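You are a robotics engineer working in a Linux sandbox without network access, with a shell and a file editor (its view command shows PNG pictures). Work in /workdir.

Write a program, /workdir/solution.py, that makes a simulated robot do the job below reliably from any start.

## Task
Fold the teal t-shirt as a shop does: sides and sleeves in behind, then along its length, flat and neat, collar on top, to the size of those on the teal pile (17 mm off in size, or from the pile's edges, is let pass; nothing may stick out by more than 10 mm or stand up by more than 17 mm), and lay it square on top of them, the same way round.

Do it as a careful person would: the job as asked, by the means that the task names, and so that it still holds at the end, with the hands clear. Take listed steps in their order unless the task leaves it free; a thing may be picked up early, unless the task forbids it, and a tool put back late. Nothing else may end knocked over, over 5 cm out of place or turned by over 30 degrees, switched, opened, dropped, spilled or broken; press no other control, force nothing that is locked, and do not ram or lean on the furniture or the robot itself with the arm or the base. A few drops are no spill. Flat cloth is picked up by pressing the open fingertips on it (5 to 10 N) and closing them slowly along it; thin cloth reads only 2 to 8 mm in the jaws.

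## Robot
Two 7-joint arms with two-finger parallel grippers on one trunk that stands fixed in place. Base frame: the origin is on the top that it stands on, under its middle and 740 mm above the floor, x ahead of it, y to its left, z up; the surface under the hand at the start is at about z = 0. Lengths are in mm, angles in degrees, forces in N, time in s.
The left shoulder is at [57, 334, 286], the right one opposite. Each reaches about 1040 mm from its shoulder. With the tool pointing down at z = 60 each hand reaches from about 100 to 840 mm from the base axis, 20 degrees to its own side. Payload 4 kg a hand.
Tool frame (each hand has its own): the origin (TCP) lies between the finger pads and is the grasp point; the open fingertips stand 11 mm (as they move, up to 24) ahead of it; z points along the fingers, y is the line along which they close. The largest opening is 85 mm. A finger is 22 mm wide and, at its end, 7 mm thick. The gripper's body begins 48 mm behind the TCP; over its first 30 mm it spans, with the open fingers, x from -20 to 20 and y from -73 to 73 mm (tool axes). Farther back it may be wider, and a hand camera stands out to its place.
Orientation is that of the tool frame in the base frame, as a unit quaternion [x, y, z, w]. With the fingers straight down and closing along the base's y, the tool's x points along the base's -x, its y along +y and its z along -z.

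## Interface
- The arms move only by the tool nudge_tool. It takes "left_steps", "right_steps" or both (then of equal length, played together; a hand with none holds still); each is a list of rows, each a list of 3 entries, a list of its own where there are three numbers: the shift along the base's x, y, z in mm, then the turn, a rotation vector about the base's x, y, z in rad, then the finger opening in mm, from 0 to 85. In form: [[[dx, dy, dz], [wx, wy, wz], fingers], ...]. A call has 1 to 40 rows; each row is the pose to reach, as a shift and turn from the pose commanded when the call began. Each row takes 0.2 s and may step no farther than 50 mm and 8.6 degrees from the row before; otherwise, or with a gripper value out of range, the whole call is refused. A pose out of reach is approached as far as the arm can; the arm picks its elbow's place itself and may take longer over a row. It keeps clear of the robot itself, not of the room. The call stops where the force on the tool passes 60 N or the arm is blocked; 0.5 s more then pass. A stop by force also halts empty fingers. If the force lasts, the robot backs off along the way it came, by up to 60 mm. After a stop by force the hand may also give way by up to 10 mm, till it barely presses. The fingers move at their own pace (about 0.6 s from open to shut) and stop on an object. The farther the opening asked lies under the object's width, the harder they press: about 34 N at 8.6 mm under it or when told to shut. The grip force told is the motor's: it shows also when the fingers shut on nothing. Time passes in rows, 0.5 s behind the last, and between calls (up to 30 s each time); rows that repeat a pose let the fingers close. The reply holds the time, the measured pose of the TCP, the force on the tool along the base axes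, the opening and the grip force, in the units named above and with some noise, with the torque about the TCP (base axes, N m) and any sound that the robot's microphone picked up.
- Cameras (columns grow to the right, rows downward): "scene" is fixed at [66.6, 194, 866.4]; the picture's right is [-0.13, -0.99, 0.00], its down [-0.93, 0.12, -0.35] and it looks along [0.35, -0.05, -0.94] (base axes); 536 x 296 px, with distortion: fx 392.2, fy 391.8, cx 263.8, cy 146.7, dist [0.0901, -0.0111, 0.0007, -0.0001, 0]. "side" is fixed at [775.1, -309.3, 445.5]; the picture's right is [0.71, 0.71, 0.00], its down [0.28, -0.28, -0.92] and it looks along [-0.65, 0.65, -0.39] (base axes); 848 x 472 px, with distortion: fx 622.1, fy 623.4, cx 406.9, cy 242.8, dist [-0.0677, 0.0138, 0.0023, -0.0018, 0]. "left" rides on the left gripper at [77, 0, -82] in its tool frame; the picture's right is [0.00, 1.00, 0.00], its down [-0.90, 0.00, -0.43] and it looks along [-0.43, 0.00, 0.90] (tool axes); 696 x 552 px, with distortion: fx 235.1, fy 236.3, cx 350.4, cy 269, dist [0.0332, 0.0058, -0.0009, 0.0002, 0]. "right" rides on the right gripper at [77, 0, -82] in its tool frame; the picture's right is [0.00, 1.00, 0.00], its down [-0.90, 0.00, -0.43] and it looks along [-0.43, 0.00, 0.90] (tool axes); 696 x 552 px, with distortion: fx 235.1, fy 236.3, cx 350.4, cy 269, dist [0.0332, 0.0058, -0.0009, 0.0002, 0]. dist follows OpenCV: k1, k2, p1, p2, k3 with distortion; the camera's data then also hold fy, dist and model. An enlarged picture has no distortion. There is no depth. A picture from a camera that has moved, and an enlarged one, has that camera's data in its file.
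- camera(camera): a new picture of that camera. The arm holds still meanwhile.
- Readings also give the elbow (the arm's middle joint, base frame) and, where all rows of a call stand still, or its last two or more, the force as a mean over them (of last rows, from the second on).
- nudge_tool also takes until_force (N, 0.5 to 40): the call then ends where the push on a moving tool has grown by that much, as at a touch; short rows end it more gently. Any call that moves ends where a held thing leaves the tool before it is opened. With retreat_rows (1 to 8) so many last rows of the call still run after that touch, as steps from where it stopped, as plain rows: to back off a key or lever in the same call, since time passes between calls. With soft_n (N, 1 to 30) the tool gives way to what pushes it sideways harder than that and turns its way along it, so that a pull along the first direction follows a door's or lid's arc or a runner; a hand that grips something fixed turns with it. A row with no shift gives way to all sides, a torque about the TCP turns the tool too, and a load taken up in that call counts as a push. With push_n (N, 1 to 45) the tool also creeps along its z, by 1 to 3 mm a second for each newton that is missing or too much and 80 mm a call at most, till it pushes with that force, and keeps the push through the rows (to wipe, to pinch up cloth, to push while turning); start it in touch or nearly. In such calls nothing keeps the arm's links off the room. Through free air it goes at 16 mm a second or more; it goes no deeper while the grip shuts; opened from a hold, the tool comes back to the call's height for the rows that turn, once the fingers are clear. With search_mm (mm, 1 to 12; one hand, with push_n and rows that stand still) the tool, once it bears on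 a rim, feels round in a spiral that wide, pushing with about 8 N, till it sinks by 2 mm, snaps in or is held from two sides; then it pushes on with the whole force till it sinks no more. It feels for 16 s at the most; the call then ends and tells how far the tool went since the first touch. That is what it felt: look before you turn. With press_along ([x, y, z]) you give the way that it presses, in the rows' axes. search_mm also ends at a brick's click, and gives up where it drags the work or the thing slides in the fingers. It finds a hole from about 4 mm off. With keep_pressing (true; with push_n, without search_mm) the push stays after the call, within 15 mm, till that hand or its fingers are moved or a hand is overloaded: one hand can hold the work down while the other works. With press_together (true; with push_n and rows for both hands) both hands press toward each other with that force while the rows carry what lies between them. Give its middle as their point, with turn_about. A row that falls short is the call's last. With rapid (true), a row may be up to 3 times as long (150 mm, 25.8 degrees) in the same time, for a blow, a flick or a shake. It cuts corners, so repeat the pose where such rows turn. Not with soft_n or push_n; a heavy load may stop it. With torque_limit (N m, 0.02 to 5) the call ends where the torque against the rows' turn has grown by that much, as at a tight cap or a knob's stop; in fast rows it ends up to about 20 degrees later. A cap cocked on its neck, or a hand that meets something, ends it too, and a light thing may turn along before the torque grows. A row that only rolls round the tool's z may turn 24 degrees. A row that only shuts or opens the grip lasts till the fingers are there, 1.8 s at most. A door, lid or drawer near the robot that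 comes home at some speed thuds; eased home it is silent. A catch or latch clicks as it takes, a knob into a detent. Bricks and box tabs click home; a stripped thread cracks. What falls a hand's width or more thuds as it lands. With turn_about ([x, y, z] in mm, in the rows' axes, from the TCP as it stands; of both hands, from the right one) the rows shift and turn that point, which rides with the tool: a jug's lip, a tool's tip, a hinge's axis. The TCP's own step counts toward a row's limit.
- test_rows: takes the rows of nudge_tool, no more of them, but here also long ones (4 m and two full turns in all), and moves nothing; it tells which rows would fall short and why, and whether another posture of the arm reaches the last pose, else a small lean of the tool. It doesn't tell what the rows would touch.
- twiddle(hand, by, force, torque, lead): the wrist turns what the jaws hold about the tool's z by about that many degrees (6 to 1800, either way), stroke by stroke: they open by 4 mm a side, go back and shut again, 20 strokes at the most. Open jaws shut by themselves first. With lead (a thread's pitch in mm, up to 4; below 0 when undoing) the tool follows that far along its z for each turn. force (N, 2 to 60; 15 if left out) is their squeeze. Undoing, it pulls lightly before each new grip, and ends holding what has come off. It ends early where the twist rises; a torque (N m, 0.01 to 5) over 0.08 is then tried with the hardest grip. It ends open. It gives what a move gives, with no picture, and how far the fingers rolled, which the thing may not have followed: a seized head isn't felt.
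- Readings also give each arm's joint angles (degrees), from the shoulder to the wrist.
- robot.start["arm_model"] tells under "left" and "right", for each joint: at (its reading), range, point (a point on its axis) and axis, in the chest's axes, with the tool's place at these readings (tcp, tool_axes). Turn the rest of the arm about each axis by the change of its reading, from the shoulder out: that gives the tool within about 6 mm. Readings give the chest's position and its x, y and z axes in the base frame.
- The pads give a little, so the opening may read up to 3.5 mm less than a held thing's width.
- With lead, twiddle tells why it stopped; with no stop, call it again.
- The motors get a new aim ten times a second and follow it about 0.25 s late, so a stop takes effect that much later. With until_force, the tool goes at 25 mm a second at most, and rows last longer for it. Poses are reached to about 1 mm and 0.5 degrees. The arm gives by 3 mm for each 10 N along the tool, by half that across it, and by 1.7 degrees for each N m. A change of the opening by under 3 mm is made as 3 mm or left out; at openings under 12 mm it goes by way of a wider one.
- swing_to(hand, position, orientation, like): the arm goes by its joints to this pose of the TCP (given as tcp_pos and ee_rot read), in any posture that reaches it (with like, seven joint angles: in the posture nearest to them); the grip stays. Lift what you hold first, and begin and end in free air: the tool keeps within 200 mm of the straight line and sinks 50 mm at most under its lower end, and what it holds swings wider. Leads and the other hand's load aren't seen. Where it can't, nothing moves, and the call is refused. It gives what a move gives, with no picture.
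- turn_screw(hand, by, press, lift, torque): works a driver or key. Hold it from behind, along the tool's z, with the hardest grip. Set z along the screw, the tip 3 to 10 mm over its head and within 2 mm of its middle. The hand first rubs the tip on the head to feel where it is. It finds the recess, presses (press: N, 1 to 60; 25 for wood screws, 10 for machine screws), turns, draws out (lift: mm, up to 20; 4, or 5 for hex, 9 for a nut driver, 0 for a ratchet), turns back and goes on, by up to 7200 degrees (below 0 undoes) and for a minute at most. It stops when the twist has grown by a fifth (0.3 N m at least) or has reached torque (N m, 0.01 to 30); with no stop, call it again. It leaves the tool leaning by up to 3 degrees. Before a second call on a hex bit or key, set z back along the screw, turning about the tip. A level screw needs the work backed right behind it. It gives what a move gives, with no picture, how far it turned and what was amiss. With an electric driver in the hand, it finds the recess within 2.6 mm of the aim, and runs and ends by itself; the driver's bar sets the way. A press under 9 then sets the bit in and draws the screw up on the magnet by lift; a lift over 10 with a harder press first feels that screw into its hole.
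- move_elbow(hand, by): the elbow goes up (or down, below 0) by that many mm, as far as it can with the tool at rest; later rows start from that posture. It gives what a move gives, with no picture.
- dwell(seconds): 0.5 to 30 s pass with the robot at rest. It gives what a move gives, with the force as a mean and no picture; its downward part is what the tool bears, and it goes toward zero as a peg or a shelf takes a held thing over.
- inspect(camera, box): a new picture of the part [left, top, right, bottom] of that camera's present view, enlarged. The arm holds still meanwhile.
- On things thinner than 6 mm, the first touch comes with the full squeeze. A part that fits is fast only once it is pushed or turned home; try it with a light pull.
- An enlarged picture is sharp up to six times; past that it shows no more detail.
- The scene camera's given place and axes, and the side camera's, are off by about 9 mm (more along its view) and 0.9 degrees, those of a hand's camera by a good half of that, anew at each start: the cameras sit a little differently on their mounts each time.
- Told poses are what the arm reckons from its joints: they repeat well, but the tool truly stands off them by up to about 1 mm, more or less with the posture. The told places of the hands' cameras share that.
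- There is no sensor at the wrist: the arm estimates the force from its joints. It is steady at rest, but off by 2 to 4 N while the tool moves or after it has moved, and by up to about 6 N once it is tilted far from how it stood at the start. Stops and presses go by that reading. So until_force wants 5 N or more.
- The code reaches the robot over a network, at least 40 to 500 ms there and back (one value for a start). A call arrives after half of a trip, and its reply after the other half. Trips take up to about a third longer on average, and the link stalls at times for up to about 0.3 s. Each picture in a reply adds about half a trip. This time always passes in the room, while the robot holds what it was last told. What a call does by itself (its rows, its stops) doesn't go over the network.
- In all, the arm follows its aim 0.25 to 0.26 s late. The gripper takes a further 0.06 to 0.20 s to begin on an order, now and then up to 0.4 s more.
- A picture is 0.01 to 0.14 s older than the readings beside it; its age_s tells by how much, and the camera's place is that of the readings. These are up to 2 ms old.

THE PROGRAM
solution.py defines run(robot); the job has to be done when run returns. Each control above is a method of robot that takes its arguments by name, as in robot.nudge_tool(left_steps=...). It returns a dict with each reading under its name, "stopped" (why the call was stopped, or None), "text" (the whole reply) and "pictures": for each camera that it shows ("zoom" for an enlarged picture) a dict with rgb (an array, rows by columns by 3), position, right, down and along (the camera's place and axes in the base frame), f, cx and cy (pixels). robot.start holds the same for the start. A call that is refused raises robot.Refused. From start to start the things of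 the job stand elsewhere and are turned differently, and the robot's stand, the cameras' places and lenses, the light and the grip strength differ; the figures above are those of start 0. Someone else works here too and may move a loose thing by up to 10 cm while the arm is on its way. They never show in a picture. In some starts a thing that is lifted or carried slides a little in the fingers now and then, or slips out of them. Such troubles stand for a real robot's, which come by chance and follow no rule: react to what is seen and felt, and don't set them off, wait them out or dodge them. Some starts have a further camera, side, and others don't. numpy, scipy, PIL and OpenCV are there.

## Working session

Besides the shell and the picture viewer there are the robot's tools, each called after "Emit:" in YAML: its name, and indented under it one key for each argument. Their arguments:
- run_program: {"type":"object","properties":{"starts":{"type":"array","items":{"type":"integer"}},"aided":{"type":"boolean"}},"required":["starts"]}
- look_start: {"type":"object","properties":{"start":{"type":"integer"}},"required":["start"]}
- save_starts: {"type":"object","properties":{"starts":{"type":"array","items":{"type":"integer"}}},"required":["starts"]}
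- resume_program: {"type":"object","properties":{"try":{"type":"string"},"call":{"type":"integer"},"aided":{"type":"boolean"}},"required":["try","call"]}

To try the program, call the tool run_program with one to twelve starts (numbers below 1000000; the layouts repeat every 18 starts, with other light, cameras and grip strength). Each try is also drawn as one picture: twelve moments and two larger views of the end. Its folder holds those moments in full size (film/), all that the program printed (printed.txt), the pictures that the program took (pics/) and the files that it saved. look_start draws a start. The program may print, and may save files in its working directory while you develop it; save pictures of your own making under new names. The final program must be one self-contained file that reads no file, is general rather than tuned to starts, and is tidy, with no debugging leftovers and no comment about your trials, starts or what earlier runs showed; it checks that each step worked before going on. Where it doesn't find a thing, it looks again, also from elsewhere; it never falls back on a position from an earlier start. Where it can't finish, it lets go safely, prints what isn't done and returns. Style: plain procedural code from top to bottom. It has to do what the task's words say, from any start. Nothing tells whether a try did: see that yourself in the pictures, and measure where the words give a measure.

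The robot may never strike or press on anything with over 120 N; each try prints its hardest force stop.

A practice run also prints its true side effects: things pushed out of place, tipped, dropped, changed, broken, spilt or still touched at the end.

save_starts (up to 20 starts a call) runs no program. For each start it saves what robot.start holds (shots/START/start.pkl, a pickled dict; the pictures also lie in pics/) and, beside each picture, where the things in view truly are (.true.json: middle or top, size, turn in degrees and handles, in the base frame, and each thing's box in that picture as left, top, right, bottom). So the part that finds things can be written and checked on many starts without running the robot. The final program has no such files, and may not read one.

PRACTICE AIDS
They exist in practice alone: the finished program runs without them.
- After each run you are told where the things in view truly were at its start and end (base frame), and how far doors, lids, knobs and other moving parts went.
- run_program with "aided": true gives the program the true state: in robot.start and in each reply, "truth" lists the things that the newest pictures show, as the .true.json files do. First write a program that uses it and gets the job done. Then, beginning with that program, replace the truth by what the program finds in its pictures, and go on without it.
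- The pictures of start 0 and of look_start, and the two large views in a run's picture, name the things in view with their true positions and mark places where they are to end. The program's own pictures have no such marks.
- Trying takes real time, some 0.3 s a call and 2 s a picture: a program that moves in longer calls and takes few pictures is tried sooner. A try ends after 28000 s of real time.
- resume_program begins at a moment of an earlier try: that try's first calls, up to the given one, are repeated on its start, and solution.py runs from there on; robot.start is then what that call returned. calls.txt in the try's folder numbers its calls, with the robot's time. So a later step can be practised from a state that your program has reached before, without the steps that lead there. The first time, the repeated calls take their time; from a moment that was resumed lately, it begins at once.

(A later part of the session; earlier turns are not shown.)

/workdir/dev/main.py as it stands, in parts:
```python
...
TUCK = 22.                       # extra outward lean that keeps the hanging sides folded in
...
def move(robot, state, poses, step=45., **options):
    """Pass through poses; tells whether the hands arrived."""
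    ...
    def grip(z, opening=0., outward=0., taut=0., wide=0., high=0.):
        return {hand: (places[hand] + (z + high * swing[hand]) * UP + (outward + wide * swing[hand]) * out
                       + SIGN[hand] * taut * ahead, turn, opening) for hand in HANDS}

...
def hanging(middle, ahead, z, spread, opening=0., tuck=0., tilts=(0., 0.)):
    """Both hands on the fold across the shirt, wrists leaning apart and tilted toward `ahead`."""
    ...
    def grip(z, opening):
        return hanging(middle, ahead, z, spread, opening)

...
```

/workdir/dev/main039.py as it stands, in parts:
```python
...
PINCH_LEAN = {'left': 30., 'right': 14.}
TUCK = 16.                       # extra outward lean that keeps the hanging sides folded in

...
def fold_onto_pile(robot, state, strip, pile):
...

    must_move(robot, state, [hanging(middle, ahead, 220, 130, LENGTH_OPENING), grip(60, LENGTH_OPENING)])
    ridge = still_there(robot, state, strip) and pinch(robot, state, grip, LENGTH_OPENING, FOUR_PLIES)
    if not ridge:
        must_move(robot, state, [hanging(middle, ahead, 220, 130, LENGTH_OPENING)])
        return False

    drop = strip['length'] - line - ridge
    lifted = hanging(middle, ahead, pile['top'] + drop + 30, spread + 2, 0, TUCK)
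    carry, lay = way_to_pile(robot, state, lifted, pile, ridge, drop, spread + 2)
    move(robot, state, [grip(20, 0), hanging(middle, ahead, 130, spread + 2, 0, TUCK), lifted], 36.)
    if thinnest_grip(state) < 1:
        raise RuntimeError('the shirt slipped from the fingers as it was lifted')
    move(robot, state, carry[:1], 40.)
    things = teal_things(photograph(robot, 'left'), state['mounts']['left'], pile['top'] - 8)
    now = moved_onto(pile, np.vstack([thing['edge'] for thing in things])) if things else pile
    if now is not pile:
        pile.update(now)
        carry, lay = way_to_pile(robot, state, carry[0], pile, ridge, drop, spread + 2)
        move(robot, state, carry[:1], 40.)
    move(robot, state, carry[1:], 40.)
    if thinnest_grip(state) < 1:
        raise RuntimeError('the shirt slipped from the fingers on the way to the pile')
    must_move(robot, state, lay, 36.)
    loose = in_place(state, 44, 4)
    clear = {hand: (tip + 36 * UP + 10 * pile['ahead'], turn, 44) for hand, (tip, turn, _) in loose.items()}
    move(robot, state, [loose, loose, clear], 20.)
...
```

```bash
cd /workdir && cat dev/main.py | sed -n 1,420p
```

```text
"""Fold the teal t-shirt as a shop does and lay it on the teal pile.

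The shirt lies face up, so every fold goes underneath: both hands pinch the fold line and lift it
until the part beyond hangs free, then lay the line down again so that this part trails in under
the rest. The last fold is laid down on the pile. Lengths are in mm, angles in degrees.
"""
import cv2
import numpy as np
from scipy.optimize import least_squares
from scipy.spatial import cKDTree
from scipy.spatial.transform import Rotation as Rot

HANDS = ('left', 'right')
SIGN = {'left': 1, 'right': -1}
UP = np.array([0., 0., 1.])
FINGERTIPS = 24.                 # from the TCP to the shut fingertips
AREA = (40, 700, -680, 560)      # the part of the table that is searched: x from, to, y from, to
CLOTH_Z = 3.                     # height of a flat shirt's edge
FOLD_Z = 6.                      # height of a folded edge
NEAREST_X = 145.                 # a collar nearer than this would bring the right arm close to the trunk

TOLERANCE = 17.                  # in size, and from the pile's edges
SIDE_OPENING = 44.               # wide enough to catch the shirt's front and back
LENGTH_OPENING = 62.             # wide enough to catch the folded sides too
TWO_PLIES = 2.8                  # the least that the jaws read on a pinch of front and back
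FOUR_PLIES = 4.7                 # and on a pinch that has a folded side in it too
SIDE_SPREADING = 16.             # the strip grows this much wider as it is patted and laid down
LENGTH_SPREADING = 4.            # and its top half this much longer
TAPER = 4.                       # a side is folded this much farther in at the hem, so that the hem stays hidden
PINCH_INSET = 30.                # of the pinches for the last fold, from the strip's edges
PINCH_LEAN = {'left': 30., 'right': 14.}
TUCK = 22.                       # extra outward lean that keeps the hanging sides folded in


# ---------------------------------------------------------------- seeing

def heading(angle):
    return np.array([np.cos(np.radians(angle)), np.sin(np.radians(angle)), 0.])


def bearing(direction):
    return np.degrees(np.arctan2(direction[1], direction[0]))


def disc(radius):
    return cv2.getStructuringElement(cv2.MORPH_ELLIPSE, (2 * radius + 1, 2 * radius + 1))


def camera_pose(picture, mount):
    """Place and axes of a picture's camera, corrected by its mount's shift and turn."""
    axes = np.column_stack([picture['right'], picture['down'], picture['along']])
    turn = Rot.from_rotvec(np.radians(mount[3:])).as_matrix()
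    return np.array(picture['position']) + axes @ mount[:3], axes @ turn


def top_view(picture, mount, z):
    """The picture as a map of the plane at height z, a pixel a millimetre, with x along its rows."""
    place, axes = camera_pose(picture, mount)
    xs, ys = np.meshgrid(np.arange(*AREA[:2]), np.arange(*AREA[2:]), indexing='ij')
    rays = ((np.dstack([xs, ys, np.full(xs.shape, z)]) - place) @ axes).astype(np.float32)
    x, y = (rays[..., i] / np.maximum(rays[..., 2], 1) for i in (0, 1))
    k1, k2, p1, p2, k3 = picture.get('dist', [0] * 5)
    r2 = np.minimum(x * x + y * y, 5)
    radial = 1 + r2 * (k1 + r2 * (k2 + r2 * k3))
    bent_x = x * radial + 2 * p1 * x * y + p2 * (r2 + 2 * x * x)
    bent_y = y * radial + p1 * (r2 + 2 * y * y) + 2 * p2 * x * y
    columns = (picture['f'] * bent_x + picture['cx']).astype(np.float32)
    rows = (picture.get('fy', picture['f']) * bent_y + picture['cy']).astype(np.float32)
    rgb = cv2.GaussianBlur(np.asarray(picture['rgb'], np.float32), (0, 0), 0.7)
    return cv2.remap(rgb, columns, rows, cv2.INTER_LINEAR)


def teal_things(picture, mount, z):
    """The teal things in a picture, largest first, with their prints and what shows of their outlines."""
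    red, green, blue = cv2.split(top_view(picture, mount, z))
    tint = ((green + blue) / 2 - red) / (red + green + blue + 30)
    teal = ((tint > 0.06) & (blue < 1.5 * green) & (green < 1.6 * blue)).astype(np.uint8)
    cloth = cv2.dilate(cv2.morphologyEx(teal, cv2.MORPH_OPEN, disc(2)), disc(3)) & (tint > -0.035)
    cv2.drawContours(cloth, cv2.findContours(cloth, cv2.RETR_EXTERNAL, cv2.CHAIN_APPROX_NONE)[0], -1, 1, -1)
    count, cores = cv2.connectedComponents(cv2.erode(cloth, disc(22)))
    away = [cv2.distanceTransform((cores != i).astype(np.uint8), cv2.DIST_L2, 5) for i in range(1, count)]
    origin = np.array([AREA[0], AREA[2], z], float)
    things = []
    for distance in away:
        body = cloth & (distance <= np.min(away, axis=0)) & (distance < 120)
        contour = max(cv2.findContours(body, cv2.RETR_EXTERNAL, cv2.CHAIN_APPROX_NONE)[0], key=cv2.contourArea)
        if cv2.contourArea(contour) < 6000:
            continue
        edge = contour[:, 0, ::-1].astype(float)
        along = np.roll(edge, -6, 0) - np.roll(edge, 6, 0)
        normal = along[:, ::-1] * [1, -1] / (np.linalg.norm(along, axis=1, keepdims=True) + 1e-9)
        beside = np.clip(np.rint(edge + 4 * normal).astype(int), 0, np.array(tint.shape) - 1)
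        on_table = (tint[beside[:, 0], beside[:, 1]] < -0.06).astype(np.uint8)
        seen = cv2.erode(on_table[:, None], np.ones((7, 1), np.uint8))[:, 0] > 0
        bright = green > 1.2 * np.median(green[body > 0])
        white = np.argwhere(cv2.erode(body, disc(8)) & (tint < 0.03) & bright)
        things.append({
            'area': cv2.contourArea(contour),
            'seen': seen.mean(),
            'middle': origin + np.append(np.argwhere(body).mean(0), 0),
            'outline': origin + np.pad(edge + 0.5 * normal, ((0, 0), (0, 1))),
            'edge': origin + np.pad(edge + 0.5 * normal, ((0, 0), (0, 1)))[seen],
            'normal': np.pad(normal, ((0, 0), (0, 1)))[seen],
            'print': origin + np.append(white.mean(0), 0) if len(white) > 300 else None})
    return sorted(things, key=lambda thing: -thing['area'])


def nearest(things, place, within):
    """The thing whose middle is nearest to a place, or None."""
    distances = [np.linalg.norm((thing['middle'] - place)[:2]) for thing in things]
    return things[int(np.argmin(distances))] if things and min(distances) < within else None


def calibrate(views):
    """The hand cameras' mount errors that make all views agree on the flat shirt's outline.

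    A view is (hand, picture, the shirt as seen without correction). Also gives the share of the
    last view's outline that still disagrees with the first."""
    rays, normals = [], []
    for _, picture, shirt in views:
        place, axes = camera_pose(picture, np.zeros(6))
        rays.append((shirt['edge'][::4] - place) @ axes)
        normals.append(shirt['normal'][::4])

    def outlines(errors):
        found = []
        for (hand, picture, _), ray in zip(views, rays):
            place, axes = camera_pose(picture, errors[:6] if hand == 'left' else errors[6:])
            way = ray @ axes.T
            found.append(place + way * (CLOTH_Z - place[2]) / way[:, 2:])
        return found

    def misfits(errors, pairs):
        points = outlines(errors)
        gaps = [((points[i][a] - points[j][b]) * normals[j][b]).sum(1) for i, j, a, b in pairs]
        return np.concatenate(gaps + [errors / np.tile([1, 1, 1, 0.1, 0.1, 0.1], 2)])

    errors = np.zeros(12)
    for reach in (25, 15, 8, 5):
        points, pairs = outlines(errors), []
        for j in range(len(views)):
            for i in range(j):
                distance, b = cKDTree(points[j]).query(points[i])
                a = np.flatnonzero((distance < reach) & ((normals[i] * normals[j][b]).sum(1) > 0.9))
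                pairs.append((i, j, a, b[a]))
        errors = least_squares(misfits, errors, args=(pairs,), loss='soft_l1', max_nfev=15).x
    points = outlines(errors)
    misfit = np.mean(cKDTree(points[0]).query(points[-1])[0] > 6)
    return {'left': errors[:6], 'right': errors[6:]}, misfit


def line_through(x, y):
    """Slope and offset of a line through most of the points."""
    line = np.array([0., np.median(y)])
    for limit in (20, 8, 4):
        keep = np.abs(y - np.polyval(line, x)) < limit
        if keep.sum() > 10:
            line = np.polyfit(x[keep], y[keep], 1)
    return line


def measure(thing, ahead, span):
    """A garment's own frame, from its straight end and from its sides over `span` of its length.

    `ahead` points roughly from the collar to that end. The outline is given as `back` from the end
    and `across` to the left of the middle line. Gives None if too little of the edges shows."""
    if len(thing['edge']) < 200:
        return None
    square = np.degrees(np.angle(((thing['normal'] @ [1, 1j, 0]) ** 4).sum())) / 4
    angle = square + 90 * np.round((bearing(ahead) - square) / 90)
    for _ in range(4):
        ahead, side = heading(angle), heading(angle + 90)
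        along, across = (thing['edge'] - thing['middle']) @ ahead, (thing['edge'] - thing['middle']) @ side
        back = along.max() - along
        beside = (back > 15) & (back < span * back.max())
        end = (thing['normal'] @ ahead > 0.8) & (back < 45)
        flanks = [beside & (thing['normal'] @ side * sign > 0.8) for sign in (1, -1)]
        if min(part.sum() for part in flanks + [end]) < 30:
            return None
        left, right = (line_through(along[flank], across[flank]) for flank in flanks)
        slope, far = line_through(across[end], along[end])
        angle += np.degrees(0.35 * (left[0] + right[0]) - 0.3 * slope)
    middle = (np.polyval(left, far) + np.polyval(right, far)) / 2
    origin = (thing['middle'] + far * ahead + middle * side) * [1, 1, 0]
    back, across = (origin - thing['outline']) @ ahead, (thing['outline'] - origin) @ side
    return dict(thing, end=origin, ahead=ahead, side=side, back=back, across=across, length=back.max())


def edges_at(shape, start, stop):
    """Where the left and the right edge run, between two distances back from the end."""
    bands = [(shape['back'] >= back) & (shape['back'] < back + 5) for back in np.arange(start, stop, 5)]
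    spans = [(shape['across'][band].max(), shape['across'][band].min()) for band in bands if band.any()]
    return np.mean(spans, axis=0) if spans else np.zeros(2)


def ends_at(shape, across):
    """How far back the straight end and the collar end lie, at some distance from the middle line."""
    band = np.argsort(np.abs(shape['across'] - across))[:30]
    return shape['back'][band].min(), shape['back'][band].max()


def place_on(shape, back, across):
    return shape['end'] - back * shape['ahead'] + across * shape['side']


def moved_onto(shape, edges):
    """A measured thing, shifted and turned to fit the edges that are seen now, if it has clearly moved."""
    tree, own = cKDTree(edges[:, :2]), (shape['edge'] - shape['middle'])[::12]

    def misfits(angle, shifts):
        points = Rot.from_euler('z', angle, degrees=True).apply(own) + shape['middle'] + shifts[:, None]
        return np.minimum(tree.query(points[..., :2], distance_upper_bound=10)[0], 10).mean(1)

    shifts = np.array([(x, y, 0) for x in range(-112, 113, 4) for y in range(-112, 113, 4)])
    unmoved = misfits(0, np.zeros((1, 3)))[0]
    if unmoved < 5.5:
        return shape
    fits = {angle: misfits(angle, shifts) for angle in range(-30, 31, 3)}
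    angle = min(fits, key=lambda angle: fits[angle].min())
    shift = shifts[fits[angle].argmin()]
    if fits[angle].min() > min(6, unmoved - 1.5) or (np.linalg.norm(shift) < 14 and abs(angle) < 7):
        return shape
    turn, middle = Rot.from_euler('z', angle, degrees=True), shape['middle'] + shift
    points = {key: middle + turn.apply(shape[key] - shape['middle']) for key in ('end', 'edge', 'middle')}
    return dict(shape, ahead=turn.apply(shape['ahead']), side=turn.apply(shape['side']), **points)


# ---------------------------------------------------------------- moving

def tool(yaw, lean=np.zeros(3)):
    """The tool pointing down; its wrist leans toward `lean`, by as many degrees as that is long."""
    down = Rot.from_euler('z', yaw, degrees=True) * Rot.from_quat([0, 1, 0, 0])
    return Rot.from_rotvec(np.radians(np.cross(UP, lean))) * down


def tip_pose(state, hand):
    turn = Rot.from_quat(state['reading'][hand + '_ee_rot'])
    return np.array(state['reading'][hand + '_tcp_pos']) + FINGERTIPS * turn.apply(UP), turn


def rows_through(state, poses, step):
    """Rows that pass through poses; each pose gives (fingertips, turn, opening) for some hands."""
    hands = list(poses[0])
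    start = {hand: tip_pose(state, hand) for hand in hands}
    at = {hand: (np.zeros(3), start[hand][1]) for hand in hands}
    rows = {hand: [] for hand in hands}
    for pose in poses:
        goal = {}
        for hand, (tip, turn, _) in pose.items():
            goal[hand] = (tip - FINGERTIPS * turn.apply(UP) - state['reading'][hand + '_tcp_pos'], turn)
        turns = {hand: (goal[hand][1] * at[hand][1].inv()).as_rotvec() for hand in hands}
        count = int(max(max(np.linalg.norm(goal[hand][0] - at[hand][0]) / step,
                            np.degrees(np.linalg.norm(turns[hand])) / 8) for hand in hands)) + 1
        for hand in hands:
            for part in np.arange(1, count + 1) / count:
                shift = at[hand][0] + part * (goal[hand][0] - at[hand][0])
                turn = Rot.from_rotvec(part * turns[hand]) * at[hand][1] * start[hand][1].inv()
                rows[hand].append([shift.tolist(), turn.as_rotvec().tolist(), float(pose[hand][2])])
        at = goal
    return {hand + '_steps': rows[hand] for hand in hands}


def move(robot, state, poses, step=45., **options):
    """Pass through poses; tells whether the hands arrived."""
    rows = rows_through(state, poses, step)
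    if len(next(iter(rows.values()))) > 40:
        half = len(poses) // 2
        return all(move(robot, state, part, step, **options) for part in (poses[:half], poses[half:]))
    state['reading'] = robot.nudge_tool(**rows, **options)
    short = max(np.linalg.norm(tip_pose(state, hand)[0] - pose[0]) for hand, pose in poses[-1].items())
    return not state['reading']['stopped'] and short < 15


def must_move(robot, state, poses, step=45.):
    """As move, but tries once more for the last pose, and gives up if that fails too."""
    if not move(robot, state, poses, step) and not move(robot, state, poses[-1:], step):
        raise RuntimeError('the hands could not get where they had to go')


def in_place(state, opening, rise=0.):
    """The pose that both hands stand in, with another opening and perhaps higher up."""
    return {hand: (tip_pose(state, hand)[0] + rise * UP, tip_pose(state, hand)[1], opening) for hand in HANDS}


def thinnest_grip(state):
    return min(state['reading'][hand + '_finger_gap'] for hand in HANDS)


def down_at(x, y, z, yaw=180.):
    return np.array([x, y, z], float), tool(yaw), 85.


def photograph(robot, hand):
    return robot.camera(camera=hand)['pictures'][hand]


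def face_the_table(robot, state):
    """Turn both hands so that their cameras stand ahead of them, with room in the wrists both ways."""
    goals = {'right': ([400, -330, 350], [10, 15, 0, 100, 0, 70, -80]),
             'left': ([400, 100, 390], [0, 25, -10, 90, 5, 70, -20])}
    for hand, (position, posture) in goals.items():
        try:
            state['reading'] = robot.swing_to(hand=hand, position=position,
                                              orientation=tool(180).as_quat().tolist(), like=posture)
        except robot.Refused:
            must_move(robot, state, [{hand: down_at(*position, yaw=90)}, {hand: down_at(*position)}])


# ---------------------------------------------------------------- finding the shirt and the pile

def survey(robot, state):
    """Look at the open shirt from several sides with both hands and calibrate their cameras by it."""
    for y in (100, 170, 40):
        must_move(robot, state, [{'left': down_at(380, y, 380), 'right': down_at(400, -330, 330)}])
        picture = photograph(robot, 'left')
        things = teal_things(picture, np.zeros(6), CLOTH_Z)
        if not things or things[0]['area'] < 100000 or things[0]['seen'] < 0.8:
            continue
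        views, middle = [('left', picture, things[0])], things[0]['middle']
        y = float(np.clip(middle[1], 20, 160))
        stations = [({'left': down_at(370, y - 30, 370, 90), 'right': down_at(370, -380, 280, 90)}, HANDS),
                    ({'left': down_at(480, y + 110, 250, 135), 'right': down_at(450, -250, 220, 135)}, HANDS),
                    ({'left': down_at(450, 350, 300), 'right': down_at(400, y - 90, 340)}, ['right'])]
        for pose, hands in stations:
            must_move(robot, state, [pose])
            for hand in hands:
                picture = photograph(robot, hand)
                shirt = nearest(teal_things(picture, np.zeros(6), CLOTH_Z), middle, 220)
                if shirt and len(shirt['edge']) > 200:
                    views.append((hand, picture, shirt))
        if len(views) >= 5:
            state['mounts'], misfit = calibrate(views)
            state['shirt_place'] = middle
            if misfit < 0.25:
                return
    raise RuntimeError('the open shirt was not seen clearly')


def find_pile(robot, state):
    """Measure the pile's top shirt: its frame and size, and its height from two views of its print."""
    mount, place = state['mounts']['right'], state.get('pile_place', np.array([350., -350., 0.]))
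    for shift in (0, -60, 60, 0):
        sights = []
        for aside in (140, 0):
            x, y = np.clip(place[:2] + (shift - 10, aside), (220, -520), (520, -100))
            must_move(robot, state, [{'left': down_at(430, 200, 330), 'right': down_at(x, y, 290)}])
            picture = photograph(robot, 'right')
            things = [thing for thing in teal_things(picture, mount, 25.)
                      if thing['print'] is not None and 20000 < thing['area'] < 65000 and thing['seen'] > 0.7]
            thing = nearest(things, place, 250)
            if thing:
                sights.append((camera_pose(picture, mount)[0], thing['print']))
                place = thing['middle']
        if len(sights) < 2:
            continue
        (a, to_a), (b, to_b) = sights
        reach = np.linalg.lstsq(np.column_stack([to_a - a, b - to_b]), b - a, rcond=None)[0]
        top = (a + reach[0] * (to_a - a))[2]
        if np.linalg.norm(a + reach[0] * (to_a - a) - b - reach[1] * (to_b - b)) > 5:
            continue
        thing = nearest(teal_things(picture, mount, top - 10), place, 60)
        if not thing or thing['print'] is None or not 10 < top < 120:
            continue
        pile = measure(thing, thing['print'] - thing['middle'], 0.8)
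        if pile:
            state['pile_place'] = place
            return dict(pile, top=top, width=np.ptp(edges_at(pile, 0.6 * pile['length'], 0.85 * pile['length'])))
    raise RuntimeError('the teal pile was not found')


def find_shirt(robot, state, z, span):
    """Measure the shirt from above, as it lies now."""
    for shift in ((0, 0), (-30, 50), (30, -50)):
        x, y = np.clip(state['shirt_place'][:2] + shift + (15, 0), (330, -40), (430, 220))
        must_move(robot, state, [{'left': down_at(x, y, 385), 'right': down_at(340, -330, 260)}])
        things = teal_things(photograph(robot, 'left'), state['mounts']['left'], z)
        thing = nearest([thing for thing in things if thing['area'] > 55000], state['shirt_place'], 250)
        if not thing:
            continue
        state['shirt_place'] = thing['middle']
        if thing['seen'] > 0.85 and thing['print'] is not None:
            shirt = measure(thing, thing['middle'] - thing['print'], span)
            if shirt:
                return shirt
    raise RuntimeError('the shirt was not found lying face up')


def still_there(robot, state, shirt):
    """Whether the edges that the hands see close by are where the shirt was measured."""
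    gaps = []
    for hand in HANDS:
        picture = photograph(robot, hand)
        for thing in teal_things(picture, state['mounts'][hand], shirt['middle'][2]):
            close = np.linalg.norm((thing['edge'] - tip_pose(state, hand)[0])[:, :2], axis=1) < 130
            gaps.extend(cKDTree(shirt['outline']).query(thing['edge'][close])[0])
    return len(gaps) > 60 and np.mean(np.array(gaps) > 10) < 0.35


# ---------------------------------------------------------------- folding

def pinch(robot, state, grip, opening, enough):
    """Press the open fingertips on the cloth and shut them; gives the height of the ridge in them.

    grip(height, opening) gives both hands' pose over the places to pinch. Gives None if too few
    plies were caught."""
    ridge = 0.
    for width in (opening, opening + 10):
        touch = 2 - 3 * (width / 52) ** 2 - 2 * (width < 50)
        move(robot, state, [grip(12, width)])
        move(robot, state, [grip(touch, width)], 7.)
        rows = [[[0, 0, 0], [0, 0, 0], gap] for gap in (width, width / 2, 0)]
        state['reading'] = robot.nudge_tool(left_steps=rows, right_steps=rows, push_n=8.5, press_along=[0, 0, -1])
        ridge += width / 2 - 4
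        if thinnest_grip(state) >= (enough if width == opening else TWO_PLIES):
            return ridge
        # A part of the ridge stays when the fingers open, and the next pinch takes it up too.
        ridge *= 0.45 * np.mean([state['reading'][hand + '_finger_gap'] >= TWO_PLIES for hand in HANDS])
        move(robot, state, [in_place(state, width)])
        move(robot, state, [in_place(state, width, 20)])
    return None
```

```bash
cd /workdir && cat dev/main.py | sed -n 420,1000p
```

```text
    return None


def pat(robot, state, spots, turn, low):
    """Press the shut fingertips down to the height `low` on each hand's spots, one after the other."""
    def over(i, rise):
        return {hand: (places[i] + (low + rise) * UP, turn, 0.) for hand, places in spots.items()}

    count = len(next(iter(spots.values())))
    must_move(robot, state, [over(0, 100), over(0, 40)])
    for i in range(0, count, 3):
        poses = [over(spot, rise) for spot in range(i, min(i + 3, count)) for rise in (40, 12, 5, 0, 0, 0, 40)]
        if not move(robot, state, poses, 49.):
            must_move(robot, state, [{hand: in_place(state, 0, 40)[hand] for hand in spots}])
    must_move(robot, state, [over(-1, 100)])


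def draw_forward(robot, state, shirt):
    """Press on both corners of the hem and slide the shirt away from the trunk."""
    way = np.array([NEAREST_X + 10 - shirt['outline'][:, 0].min(), 0, 0])
    corners = dict(zip(HANDS, edges_at(shirt, 15, 60) + [-22, 22]))

    def over(z, shift):
        return {hand: (place_on(shirt, 24, corners[hand]) + shift + z * UP, tool(180), 0.) for hand in HANDS}

    must_move(robot, state, [over(190, 0 * way), over(14, 0 * way)])
    move(robot, state, [over(0, 0 * way)], 7.)
    move(robot, state, [over(0, way)], 8., push_n=7., press_along=[0, 0, -1])
    must_move(robot, state, [in_place(state, 0, 40), in_place(state, 0, 130)])
    state['shirt_place'] = state['shirt_place'] + way


def collar_middle(shirt):
    """Where the middle between the collar's two corners lies, across the shirt."""
    chest = (shirt['print'] - shirt['end']) @ shirt['side']
    reaches = [np.where(np.abs(shirt['across'] - chest - aside) < 35, shirt['back'], 0) for aside in (50, -50)]
    return np.mean([shirt['across'][back > back.max() - 1.5].mean() for back in reaches])


def side_pinches(shirt, whole, half, sign):
    """The two places on a side's fold line that are pinched, at the hem and at the shoulder."""
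    left, right = edges_at(shirt, 15, 70)
    hem = left - whole['half'] + sign * (half - TAPER)
    if sign > 0:
        hem = max(hem, right + 2 * half - 25)
    shoulder = collar_middle(shirt) + sign * (half + TAPER)
    return {'left': place_on(shirt, ends_at(shirt, hem)[0] + 20, hem),
            'right': place_on(shirt, ends_at(shirt, shoulder)[1] - 22, shoulder)}


def fold_side(robot, state, shirt, whole, half, sign):
    """Fold one side and its sleeve in behind; sign is 1 for the robot's left and -1 for its right."""
    places = side_pinches(shirt, whole, half, sign)
    ahead, out = shirt['ahead'], sign * shirt['side']
    turn = tool(180 + bearing(ahead))
    # Only the sleeve needs the whole swing; at the hem it would pull the first fold open.
    swing = {'left': (whole['span'] - half) * (0.9 if sign > 0 else 1), 'right': whole['span'] - half}

    def grip(z, opening=0., outward=0., taut=0., wide=0., high=0.):
        return {hand: (places[hand] + (z + high * swing[hand]) * UP + (outward + wide * swing[hand]) * out
                       + SIGN[hand] * taut * ahead, turn, opening) for hand in HANDS}

    must_move(robot, state, [grip(190, SIDE_OPENING), grip(35, SIDE_OPENING)])
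    ridge = still_there(robot, state, shirt) and pinch(robot, state, grip, SIDE_OPENING, TWO_PLIES)
    if not ridge:
        must_move(robot, state, [grip(150, SIDE_OPENING)])
        return

    arc = [(-0.44, 0.74), (-1.06, 1.14), (-1.01, 0.97), (-0.79, 0.82), (-0.62, 0.53), (-0.27, 0.36)]
    # The first fold also draws the shirt to where the right hand reaches its other shoulder well.
    drag = np.clip(min(places['right'][1] + 60, places['left'][1] + 100), 25, 110) if sign < 0 else 25.
    move(robot, state, [grip(15)])
    for offset in (0, 60):
        drag = max(drag, offset + 25)
        poses = [grip(-ridge, 0, offset, 6, wide, high) for wide, high in arc]
        poses += [grip(26, 0, offset + 10 - ridge, 6), grip(18, 0, drag - 8 - ridge, 6), grip(8, 0, drag - ridge, 6)]
        if move(robot, state, poses, 36.):
            break
    else:
        raise RuntimeError('the hands could not carry the side over')
    move(robot, state, [in_place(state, SIDE_OPENING, 2)] * 2 + [in_place(state, SIDE_OPENING, 45)], 20.)
    must_move(robot, state, [in_place(state, SIDE_OPENING, 100)])
    state['shirt_place'] = state['shirt_place'] + (drag - 30) * out


def sticks_out(shirt, half, sign):
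    """Whether cloth lies well beyond a side's fold line, judged from the print in the chest's middle."""
    middle = (shirt['print'] - shirt['end']) @ shirt['side']
    return (sign * (shirt['across'] - middle)).max() > half + 32


def fold_side_until_in(robot, state, shirt, whole, half, sign):
    """Fold a side, and again if it still shows; gives the shirt as it lies then."""
    for _ in range(4):
        fold_side(robot, state, shirt, whole, half, sign)
        shirt = find_shirt(robot, state, FOLD_Z, 0.5 if sign < 0 else 0.85)
        if not sticks_out(shirt, half, sign):
            return shirt
    raise RuntimeError(f"the {'left' if sign > 0 else 'right'} side and sleeve could not be folded in")


def crease(robot, state, shirt, sign, inset, first):
    """Pat along a side's fold, `inset` from its edge and from `first` behind the hem on, so that it stays shut."""
    spots = []
    for back in np.linspace(first, shirt['length'] - 34, 18):
        left, right = edges_at(shirt, back - 15, back + 15)
        spots.append(place_on(shirt, back, left - inset if sign > 0 else right + inset))
    pat(robot, state, {'left': spots[:9], 'right': spots[9:]}, tool(180 + bearing(shirt['ahead'])), 1.5)


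def fold_sides(robot, state, pile):
    """Fold both sides in, to the pile's width, and crease them."""
    shirt = find_shirt(robot, state, CLOTH_Z, 0.5)
    for _ in range(2):
        if shirt['outline'][:, 0].min() < NEAREST_X - 15:
            draw_forward(robot, state, shirt)
            shirt = find_shirt(robot, state, CLOTH_Z, 0.5)
    whole = {'half': np.ptp(edges_at(shirt, 20, 150)) / 2, 'span': np.ptp(shirt['across']) / 2}
    half = (pile['width'] - SIDE_SPREADING) / 2
    shirt = fold_side_until_in(robot, state, shirt, whole, half, -1)
    crease(robot, state, shirt, -1, 8, 14)
    strip = fold_side_until_in(robot, state, find_shirt(robot, state, FOLD_Z, 0.5), whole, half, 1)
    for inset, first in ((13, 14), (4, 8)):
        for sign in (-1, 1):
            crease(robot, state, strip, sign, inset, first)


def hanging(middle, ahead, z, spread, opening=0., tuck=0., tilts=(0., 0.)):
    """Both hands on the fold across the shirt, wrists leaning apart and tilted toward `ahead`."""
    side, pose = np.cross(UP, ahead), {}
    for hand, tilt in zip(HANDS, tilts):
        lean = PINCH_LEAN[hand] + tuck
        turn = Rot.from_rotvec(np.radians(tilt) * side) * tool(bearing(side), SIGN[hand] * lean * side)
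        tip = middle + SIGN[hand] * (spread - 0.28 * tuck) * side + (z + 11 * np.sin(np.radians(lean))) * UP
        pose[hand] = (tip, turn, opening)
    return pose


def way_to_pile(robot, state, start, pile, ridge, drop, spread):
    """Poses that carry the hanging shirt to the pile, and those that lay it down, within reach."""
    ways = []
    for back, low, tilts in ((20, -18, (25, 35)), (8, -10, (25, 40)), (8, -10, (15, 35)), (8, -10, (35, 45)),
                             (-5, 5, (25, 40)), (-5, 5, (10, 30)), (-15, 15, (30, 45))):
        tilts, top = np.array(tilts), pile['top'] + 5

        def over(back, z, share, tuck=TUCK):
            return hanging(place_on(pile, back + 2, -1), pile['ahead'], top + z, spread, 0, tuck,
                           share * tilts + (1 - share) * np.array([0, 20]))

        carry = [over(pile['length'] + back, drop + 45, 1), over(pile['length'] + back, drop + low - 15, 1)]
        lay = [over(0.77 * pile['length'], 0.76 * drop, 0.8), over(0.4 * pile['length'], 0.43 * drop, 0.4),
               over(ridge, 18, 0, 0)]
        text = robot.test_rows(**rows_through_few(state, [start] + carry + lay))['text']
        if 'fall short' not in text:
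            return carry, lay
        ways.append((carry, lay))
    return ways[-1]


def rows_through_few(state, poses):
    """One long row for each pose, for a test of reach."""
    rows = {hand + '_steps': [] for hand in HANDS}
    for pose in poses:
        for hand, (tip, turn, opening) in pose.items():
            shift = tip - FINGERTIPS * turn.apply(UP) - state['reading'][hand + '_tcp_pos']
            twist = (turn * tip_pose(state, hand)[1].inv()).as_rotvec()
            rows[hand + '_steps'].append([shift.tolist(), twist.tolist(), float(opening)])
    return rows


def fold_onto_pile(robot, state, strip, pile):
    """Fold the strip along its length and lay it on the pile; tells whether it was picked up."""
    line = strip['length'] - pile['length'] + LENGTH_SPREADING
    left, right = edges_at(strip, line - 40, line + 40)
    middle, ahead = place_on(strip, line, (left + right) / 2), strip['ahead']
    spread = (left - right) / 2 - PINCH_INSET

    def grip(z, opening):
        return hanging(middle, ahead, z, spread, opening)

    must_move(robot, state, [hanging(middle, ahead, 220, 130, LENGTH_OPENING), grip(60, LENGTH_OPENING)])
    ridge = still_there(robot, state, strip) and pinch(robot, state, grip, LENGTH_OPENING, FOUR_PLIES)
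    if not ridge:
        must_move(robot, state, [hanging(middle, ahead, 220, 130, LENGTH_OPENING)])
        return False

    drop = strip['length'] - line - ridge
    lifted = hanging(middle, ahead, pile['top'] + drop + 30, spread, 0, TUCK)
    carry, lay = way_to_pile(robot, state, lifted, pile, ridge, drop, spread)
    move(robot, state, [grip(20, 0), hanging(middle, ahead, 130, spread, 0, TUCK), lifted], 36.)
    if thinnest_grip(state) < 1:
        raise RuntimeError('the shirt slipped from the fingers as it was lifted')
    move(robot, state, carry[:1], 40.)
    things = teal_things(photograph(robot, 'left'), state['mounts']['left'], pile['top'] - 8)
    now = moved_onto(pile, np.vstack([thing['edge'] for thing in things])) if things else pile
    if now is not pile:
        pile.update(now)
        carry, lay = way_to_pile(robot, state, carry[0], pile, ridge, drop, spread)
        move(robot, state, carry[:1], 40.)
    move(robot, state, carry[1:], 40.)
    if thinnest_grip(state) < 1:
        raise RuntimeError('the shirt slipped from the fingers on the way to the pile')
    must_move(robot, state, lay, 36.)
    loose = in_place(state, 44, 4)
    clear = {hand: (tip + 36 * UP + 10 * pile['ahead'], turn, 44) for hand, (tip, turn, _) in loose.items()}
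    move(robot, state, [loose, loose, clear], 20.)
    must_move(robot, state, [hanging(place_on(pile, 40, 0), pile['ahead'], pile['top'] + 165, 110, 44)])
    return True


def over_pile(pile):
    """The right hand's pose for a look at the pile from above."""
    x, y, _ = place_on(pile, pile['length'] / 2 - 5, 0)
    return {'right': down_at(x, y, pile['top'] + 230, 180 + bearing(pile['ahead']))}


def flatten(robot, state, pile):
    """Pat the folded shirt flat; each pat draws it a little, so they go to its two sides by turns."""
    move(robot, state, [dict(over_pile(pile), left=down_at(430, 100, 300, 90))])
    edge, backs = pile['width'] / 2 - 18, np.linspace(16, pile['length'] - 40, 7)
    spots = [(back, (-1) ** i * across) for i, back in enumerate(backs[::-1]) for across in (edge, -edge)]
    spots += [(16, share * edge) for share in (-0.6, -0.2, 0.2, 0.6)]
    spots += [(back, (-1) ** i * across) for i, back in enumerate(backs[2:6]) for across in (28, -28)]
    spots += [(back, 0) for back in backs[1:]]
    turn = tool(180 + bearing(pile['ahead']), 12 * heading(0))
    pat(robot, state, {'right': [place_on(pile, *spot) for spot in spots]}, turn, pile['top'] + 18)


def check_result(robot, state, pile, strip):
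    """Look at the folded shirt from above; gives what is amiss with it."""
    must_move(robot, state, [over_pile(pile)])
    things = teal_things(photograph(robot, 'right'), state['mounts']['right'], pile['top'] + 18)
    packet = nearest(things, pile['middle'], 120)
    if not packet or packet['print'] is None:
        return ['the shirt does not show face up on the pile']
    back, across = (pile['end'] - packet['outline']) @ pile['ahead'], (packet['outline'] - pile['end']) @ pile['side']
    off = {'folded edge': -back.min(), 'collar edge': back.max() - pile['length'],
           'left edge': across.max() - pile['width'] / 2, 'right edge': -across.min() - pile['width'] / 2,
           'length': np.ptp(back) - pile['length'], 'width': np.ptp(across) - pile['width']}
    # Beside a shirt that is too narrow the pile's edges look like its own, so that is judged from the strip.
    body = np.ptp(edges_at(strip, strip['length'] / 2, strip['length'] - 40)) + SIDE_SPREADING / 2
    off['width at the chest'] = min(0, body - pile['width'])
    return [f"its {name} is {value:+.0f} mm off the pile's" for name, value in off.items() if abs(value) > TOLERANCE]


def let_go(robot, state):
    """Set down whatever the hands hold and take them clear of it."""
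    try:
        if min(tip_pose(state, hand)[0][2] for hand in HANDS) > 80 and thinnest_grip(state) < 15:
            move(robot, state, [in_place(state, 0, 80 - min(tip_pose(state, hand)[0][2] for hand in HANDS))], 30.)
        move(robot, state, [in_place(state, 60)] * 2)
        move(robot, state, [in_place(state, 60, max(0, 200 - min(tip_pose(state, hand)[0][2] for hand in HANDS)))])
    except robot.Refused as refusal:
        print('The hands could not be taken clear:', refusal)


def run(robot):
    state = {'reading': robot.start}
    try:
        face_the_table(robot, state)
        survey(robot, state)
        fold_sides(robot, state, find_pile(robot, state))
        for _ in range(3):
            pile, strip = find_pile(robot, state), find_shirt(robot, state, FOLD_Z, 0.85)
            if fold_onto_pile(robot, state, strip, pile):
                break
        else:
            raise RuntimeError('the shirt could not be picked up for the fold along its length')
        flatten(robot, state, pile)
        faults = check_result(robot, state, pile, strip)
    except (RuntimeError, robot.Refused) as trouble:
        print('Not done: the shirt is not folded onto the pile, because', trouble)
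        let_go(robot, state)
        return
    if faults:
        print('Not done as asked: the shirt lies on the pile, but', '; '.join(faults))
    else:
        print('The shirt is folded and lies square on the pile.')
```

```bash
cd /workdir && ls; ls dev; cat dev/extent.py; for r in 027 028 029 039 040; do python3 dev/extent.py $r; done 2>&1 | tail -80
```

```text
dev
pics
runs
shots
solution.py
start0
brief.py
e1.py
e2.py
e3.py
e4.py
e5.py
e6.py
e7.py
endview.py
extent.py
final_view.py
hang.py
hangsum.py
hmap.py
hmap2.py
lib0.py
lines.py
m.png
m1.png
m2.png
main.py
main010.py
main012.py
main013.py
main021.py
main025.py
main026.py
main027.py
main039.py
mkres2.py
mkresume.py
mkstate.py
mont.py
orth.py
p1.py
pile3d.py
pile_cmp.py
probe_sum.py
recheck.py
seq_view.py
setv.sh
sheet.py
sheet_right.png
sheet_scene.png
sheet_side.png
skew.py
strip_view.py
stripw.py
t1.py
t2.py
t3.py
t4.py
t5.py
t6.py
t7.py
var.py
var010.py
vis.py
widths.py
wrap.py
x1.py
x2.py
x3.py
y1.py
y2.py
y3.py
y4.py
y5.py
# extents of the packet in the true pile frame, from the last right picture (visible pile: +-110.5 x +-90.5; listed box +-114.5 x +-94.5)
import os,sys,glob,json,pickle; sys.path.insert(0,'dev')
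from vis import load
from main import *
for run in sys.argv[1:]:
    R=[]
    for d in sorted(glob.glob('runs/%s_start*'%run)):
        s=d.split('start')[1]
        T=[t for f in glob.glob('shots/%d/pics/*.true.json'%(int(s)%18)) for t in json.load(open(f))['things']]
        pile=max([t for t in T if t['name'].startswith('folded')],key=lambda t:t['centre'][2])
        u=heading(pile['yaw']-90); v=np.cross(UP,u); c=np.array(pile['centre'])*[1,1,0]
        if not os.path.exists(d+'/state.pkl'): continue
        m=pickle.load(open(d+'/state.pkl','rb'))[0]['right']; p=load(sorted(glob.glob(d+'/pics/*_right.png'))[-1])
        o={z:nearest(teal_things(p,m,z),c,150)['outline']-c for z in (44,54)}
        a,b=o[54]@u,o[54]@v; a2,b2=o[44]@u,o[44]@v
        w=lambda x:np.ptp(b[abs(a-x)<4]); mid=lambda x:(b[abs(a-x)<4].max()+b[abs(a-x)<4].min())/2
        neck=a2[(abs(b2-mid(-70))<6)].min()
        r=[a.max(),a2.min(),neck,b.max(),b.min(),a.max()-a2.min(),np.ptp(b),w(85),w(10),w(-70),mid(85),mid(-70)]
        R.append(r)
        if os.environ.get('ALL',1)!='0': print('%6s'%s,*['%5.0f'%x for x in r])
    print(' '*6,*['%5s'%x for x in 'fold tips neck left right L W wF wM wS cF cS'.split()])
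    print('%6s'%run,*['%5.0f'%x for x in np.mean(R,0)]); print('    sd',*['%5.1f'%x for x in np.std(R,0)])
  5400   119  -118  -103   106   -88   237   194   176   184   193     3     9
  5401   116  -122  -108    99  -101   238   200   171   186   200     1    -1
  5402   117  -118  -103    99   -99   235   197   180   188   196    -0    -0
  5403   119  -120  -104    96  -104   239   200   176   190   200    -1    -4
  5404   116  -119  -106   101   -99   235   199   166   186   196    -0     3
  5405   115  -120  -102    95   -99   235   193   176   186   192     1    -2
  5406   117  -115  -102    98   -91   232   190   174   182   188     0     3
  5407   114  -122  -107    94  -100   236   194   175   184   194    -1    -3
  5408   118  -116  -106    96   -91   234   187   172   180   186     3     2
  5409   114  -121  -109   100   -98   234   198   175   184   197    -2     1
  5410   118  -122  -107    89   -96   239   185   171   178   184    -2    -4
  5411   117  -124  -106   103   -94   241   197   175   187   196     3     5
        fold  tips  neck  left right     L     W    wF    wM    wS    cF    cS
   027   117  -120  -105    98   -97   236   195   174   184   194     0     1
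    sd   1.6   2.5   2.1   4.2   4.4   2.6   4.8   3.4   3.2   4.8   1.7   3.7
  5412   119  -116  -103    92   -97   235   189   174   181   187    -0    -3
  5413   118  -121  -104   106   -95   239   201   174   189   200     6     6
  5414   113  -116  -104   109  -100   229   209   178   188   207     2     5
  5415   117  -121  -103    89  -104   238   193   182   185   189    -2    -9
  5416   113  -123  -109    94   -94   236   189   172   179   188    -0     0
  5417   117  -122  -104   100   -98   239   198   173   186   197     0     1
  5418   116  -118  -105   108   -86   234   194   175   183   194     3    11
  5419   117  -125  -105    98   -94   242   191   175   184   191     2     2
  5420   120  -115   -99    98  -102   235   200   178   194   195     0    -1
  5421   117  -119  -106   105   -93   236   198   174   185   198     1     6
  5422   116  -123  -107   103   -97   239   200   178   188   199     1     3
  5423   116  -119  -104    92  -100   235   191   172   184   191     1    -4
        fold  tips  neck  left right     L     W    wF    wM    wS    cF    cS
   028   117  -120  -105    99   -97   236   196   176   185   195     1     1
    sd   1.9   2.9   2.2   6.5   4.5   3.0   5.7   3.0   3.7   5.5   2.0   5.1
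  5424   116  -122  -105    98   -99   238   197   175   187   197     2    -1
  5425   117  -119  -106    98   -94   236   191   178   179   184    -4     5
  5426   116  -121  -112    93   -92   237   185   179   180   185    -0     1
  5427   114  -125  -107    95  -105   239   200   171   185   199     0    -5
  5428   114  -122  -105    97  -103   237   200   175   189   195    -4    -2
  5429   114  -123  -110    98  -102   237   199   172   186   199     2    -2
  5430   118  -115  -104    93   -96   232   189   172   181   186     4    -3
  5431   119  -116   -99    96  -101   235   197   175   187   195    -2    -3
  5432   117  -116  -101   105   -89   233   194   180   189   192     1     9
  5433   118  -118  -106   104   -99   236   203   178   189   202     1     3
  5434   131  -104   -91    95  -102   235   197   174   190   196    -1    -3
  5435   112  -122  -108    91  -103   234   195   170   183   193    -1    -7
        fold  tips  neck  left right     L     W    wF    wM    wS    cF    cS
   029   117  -119  -104    97   -99   236   196   175   185   194    -0    -1
    sd   4.7   5.5   5.3   4.1   4.8   1.8   4.9   3.1   3.6   5.6   2.2   4.4
  7206   116  -119  -104   104   -98   235   201   172   188   198     2     4
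  7207   115  -123  -107    99   -92   239   191   169   178   191     2     4
  7208   111  -128  -110    94   -94   238   188   178   183   187     2     0
  7209   117  -126  -107    96   -96   243   193   182   187   192    -3     0
  7210   120  -119  -102   100   -97   239   197   174   187   196    -2     2
  7211   115  -116  -105    98  -103   231   201   179   191   196     1    -0
  7212   115  -118  -106    94   -90   232   184   175   181   183     0     1
  7213   116  -126  -106   100   -97   242   197   171   185   196     4     2
  7214   117  -121  -106    91  -102   239   193   170   183   189     0    -4
  7215   117  -122  -103    96  -101   239   197   175   187   195     3    -3
  7216   117  -121  -103    93  -106   237   199   179   188   190     1    -3
  7217   115  -122  -106    96   -91   237   186   178   182   186     0     2
        fold  tips  neck  left right     L     W    wF    wM    wS    cF    cS
   039   116  -122  -105    97   -97   238   194   175   185   192     1     0
    sd   2.1   3.4   2.2   3.4   4.8   3.4   5.4   4.0   3.5   4.4   1.9   2.5
  7218   116  -118  -104    96   -96   234   192   174   184   192    -2    -0
  7219   116  -123  -106    95  -103   240   197   177   190   196    -2    -4
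  7220   116  -119  -104   103   -91   235   194   174   185   192     1     7
  7221   112  -128  -112    90   -98   239   188   171   180   188     1    -4
  7222   119  -115  -102    94  -100   234   194   175   184   191    -0    -2
  7223   110  -123  -104    99   -90   233   188   171   179   187    -1     4
  7236   117  -123  -107    88  -103   240   191   174   184   190    -1    -8
  7237   116  -119  -104    99   -95   234   194   174   186   193    -2     2
  7238   116  -122  -107   106  -106   238   212   177   191   209     0     0
  7239   126  -108   -93    84  -103   234   188   167   179   186    -4   -10
  7240   115  -120  -105   100   -96   234   196   167   179   195    -3     2
  7241   115  -121  -109   102   -94   236   197   177   187   196     0     4
        fold  tips  neck  left right     L     W    wF    wM    wS    cF    cS
   040   116  -120  -105    96   -98   236   194   173   184   193    -1    -1
    sd   3.7   4.8   4.4   6.3   5.0   2.4   6.2   3.3   4.0   5.8   1.4   4.8
```

```bash
cd /workdir && python3 - <<'E'
s=open('dev/main.py').read()
s=s.replace("SIDE_SPREADING = 16. ","SIDE_SPREADING = 20. ").replace("TUCK = 22. ","TUCK = 16. ")
s=s.replace("pile['top'] + drop + 30, spread, 0, TUCK)","pile['top'] + drop + 30, spread + 2, 0, TUCK)")
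s=s.replace("pile, ridge, drop, spread)\n    move(robot, state, [grip(20, 0), hanging(middle, ahead, 130, spread, 0, TUCK)","pile, ridge, drop, spread + 2)\n    move(robot, state, [grip(20, 0), hanging(middle, ahead, 130, spread + 2, 0, TUCK)")
s=s.replace("carry[0], pile, ridge, drop, spread)","carry[0], pile, ridge, drop, spread + 2)")
open('dev/main.py','w').write(s)
E
diff dev/main039.py dev/main.py; cp dev/main.py solution.py; cp dev/main.py dev/main053.py; python3 -c "import ast;ast.parse(open('solution.py').read())"; awk 'length>120' solution.py
```

```text
27c27
< SIDE_SPREADING = 18.             # the strip grows this much wider as it is patted and laid down
---
> SIDE_SPREADING = 20.             # the strip grows this much wider as it is patted and laid down
207c207
<     """A measured thing, shifted and turned so that it fits the edges that are seen now."""
---
>     """A measured thing, shifted and turned to fit the edges that are seen now, if it has clearly moved."""
220c220,221
<     if fits[angle].min() > min(6, unmoved - 1.5):
---
>     shift = shifts[fits[angle].argmin()]
>     if fits[angle].min() > min(6, unmoved - 1.5) or (np.linalg.norm(shift) < 14 and abs(angle) < 7):
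222c223
<     turn, middle = Rot.from_euler('z', angle, degrees=True), shape['middle'] + shifts[fits[angle].argmin()]
---
>     turn, middle = Rot.from_euler('z', angle, degrees=True), shape['middle'] + shift
647c648
< def check_result(robot, state, pile):
---
> def check_result(robot, state, pile, strip):
657a659,661
>     # Beside a shirt that is too narrow the pile's edges look like its own, so that is judged from the strip.
>     body = np.ptp(edges_at(strip, strip['length'] / 2, strip['length'] - 40)) + SIDE_SPREADING / 2
>     off['width at the chest'] = min(0, body - pile['width'])
679,680c683,684
<             pile = find_pile(robot, state)
<             if fold_onto_pile(robot, state, find_shirt(robot, state, FOLD_Z, 0.85), pile):
---
>             pile, strip = find_pile(robot, state), find_shirt(robot, state, FOLD_Z, 0.85)
>             if fold_onto_pile(robot, state, strip, pile):
685c689
<         faults = check_result(robot, state, pile)
---
>         faults = check_result(robot, state, pile, strip)
```

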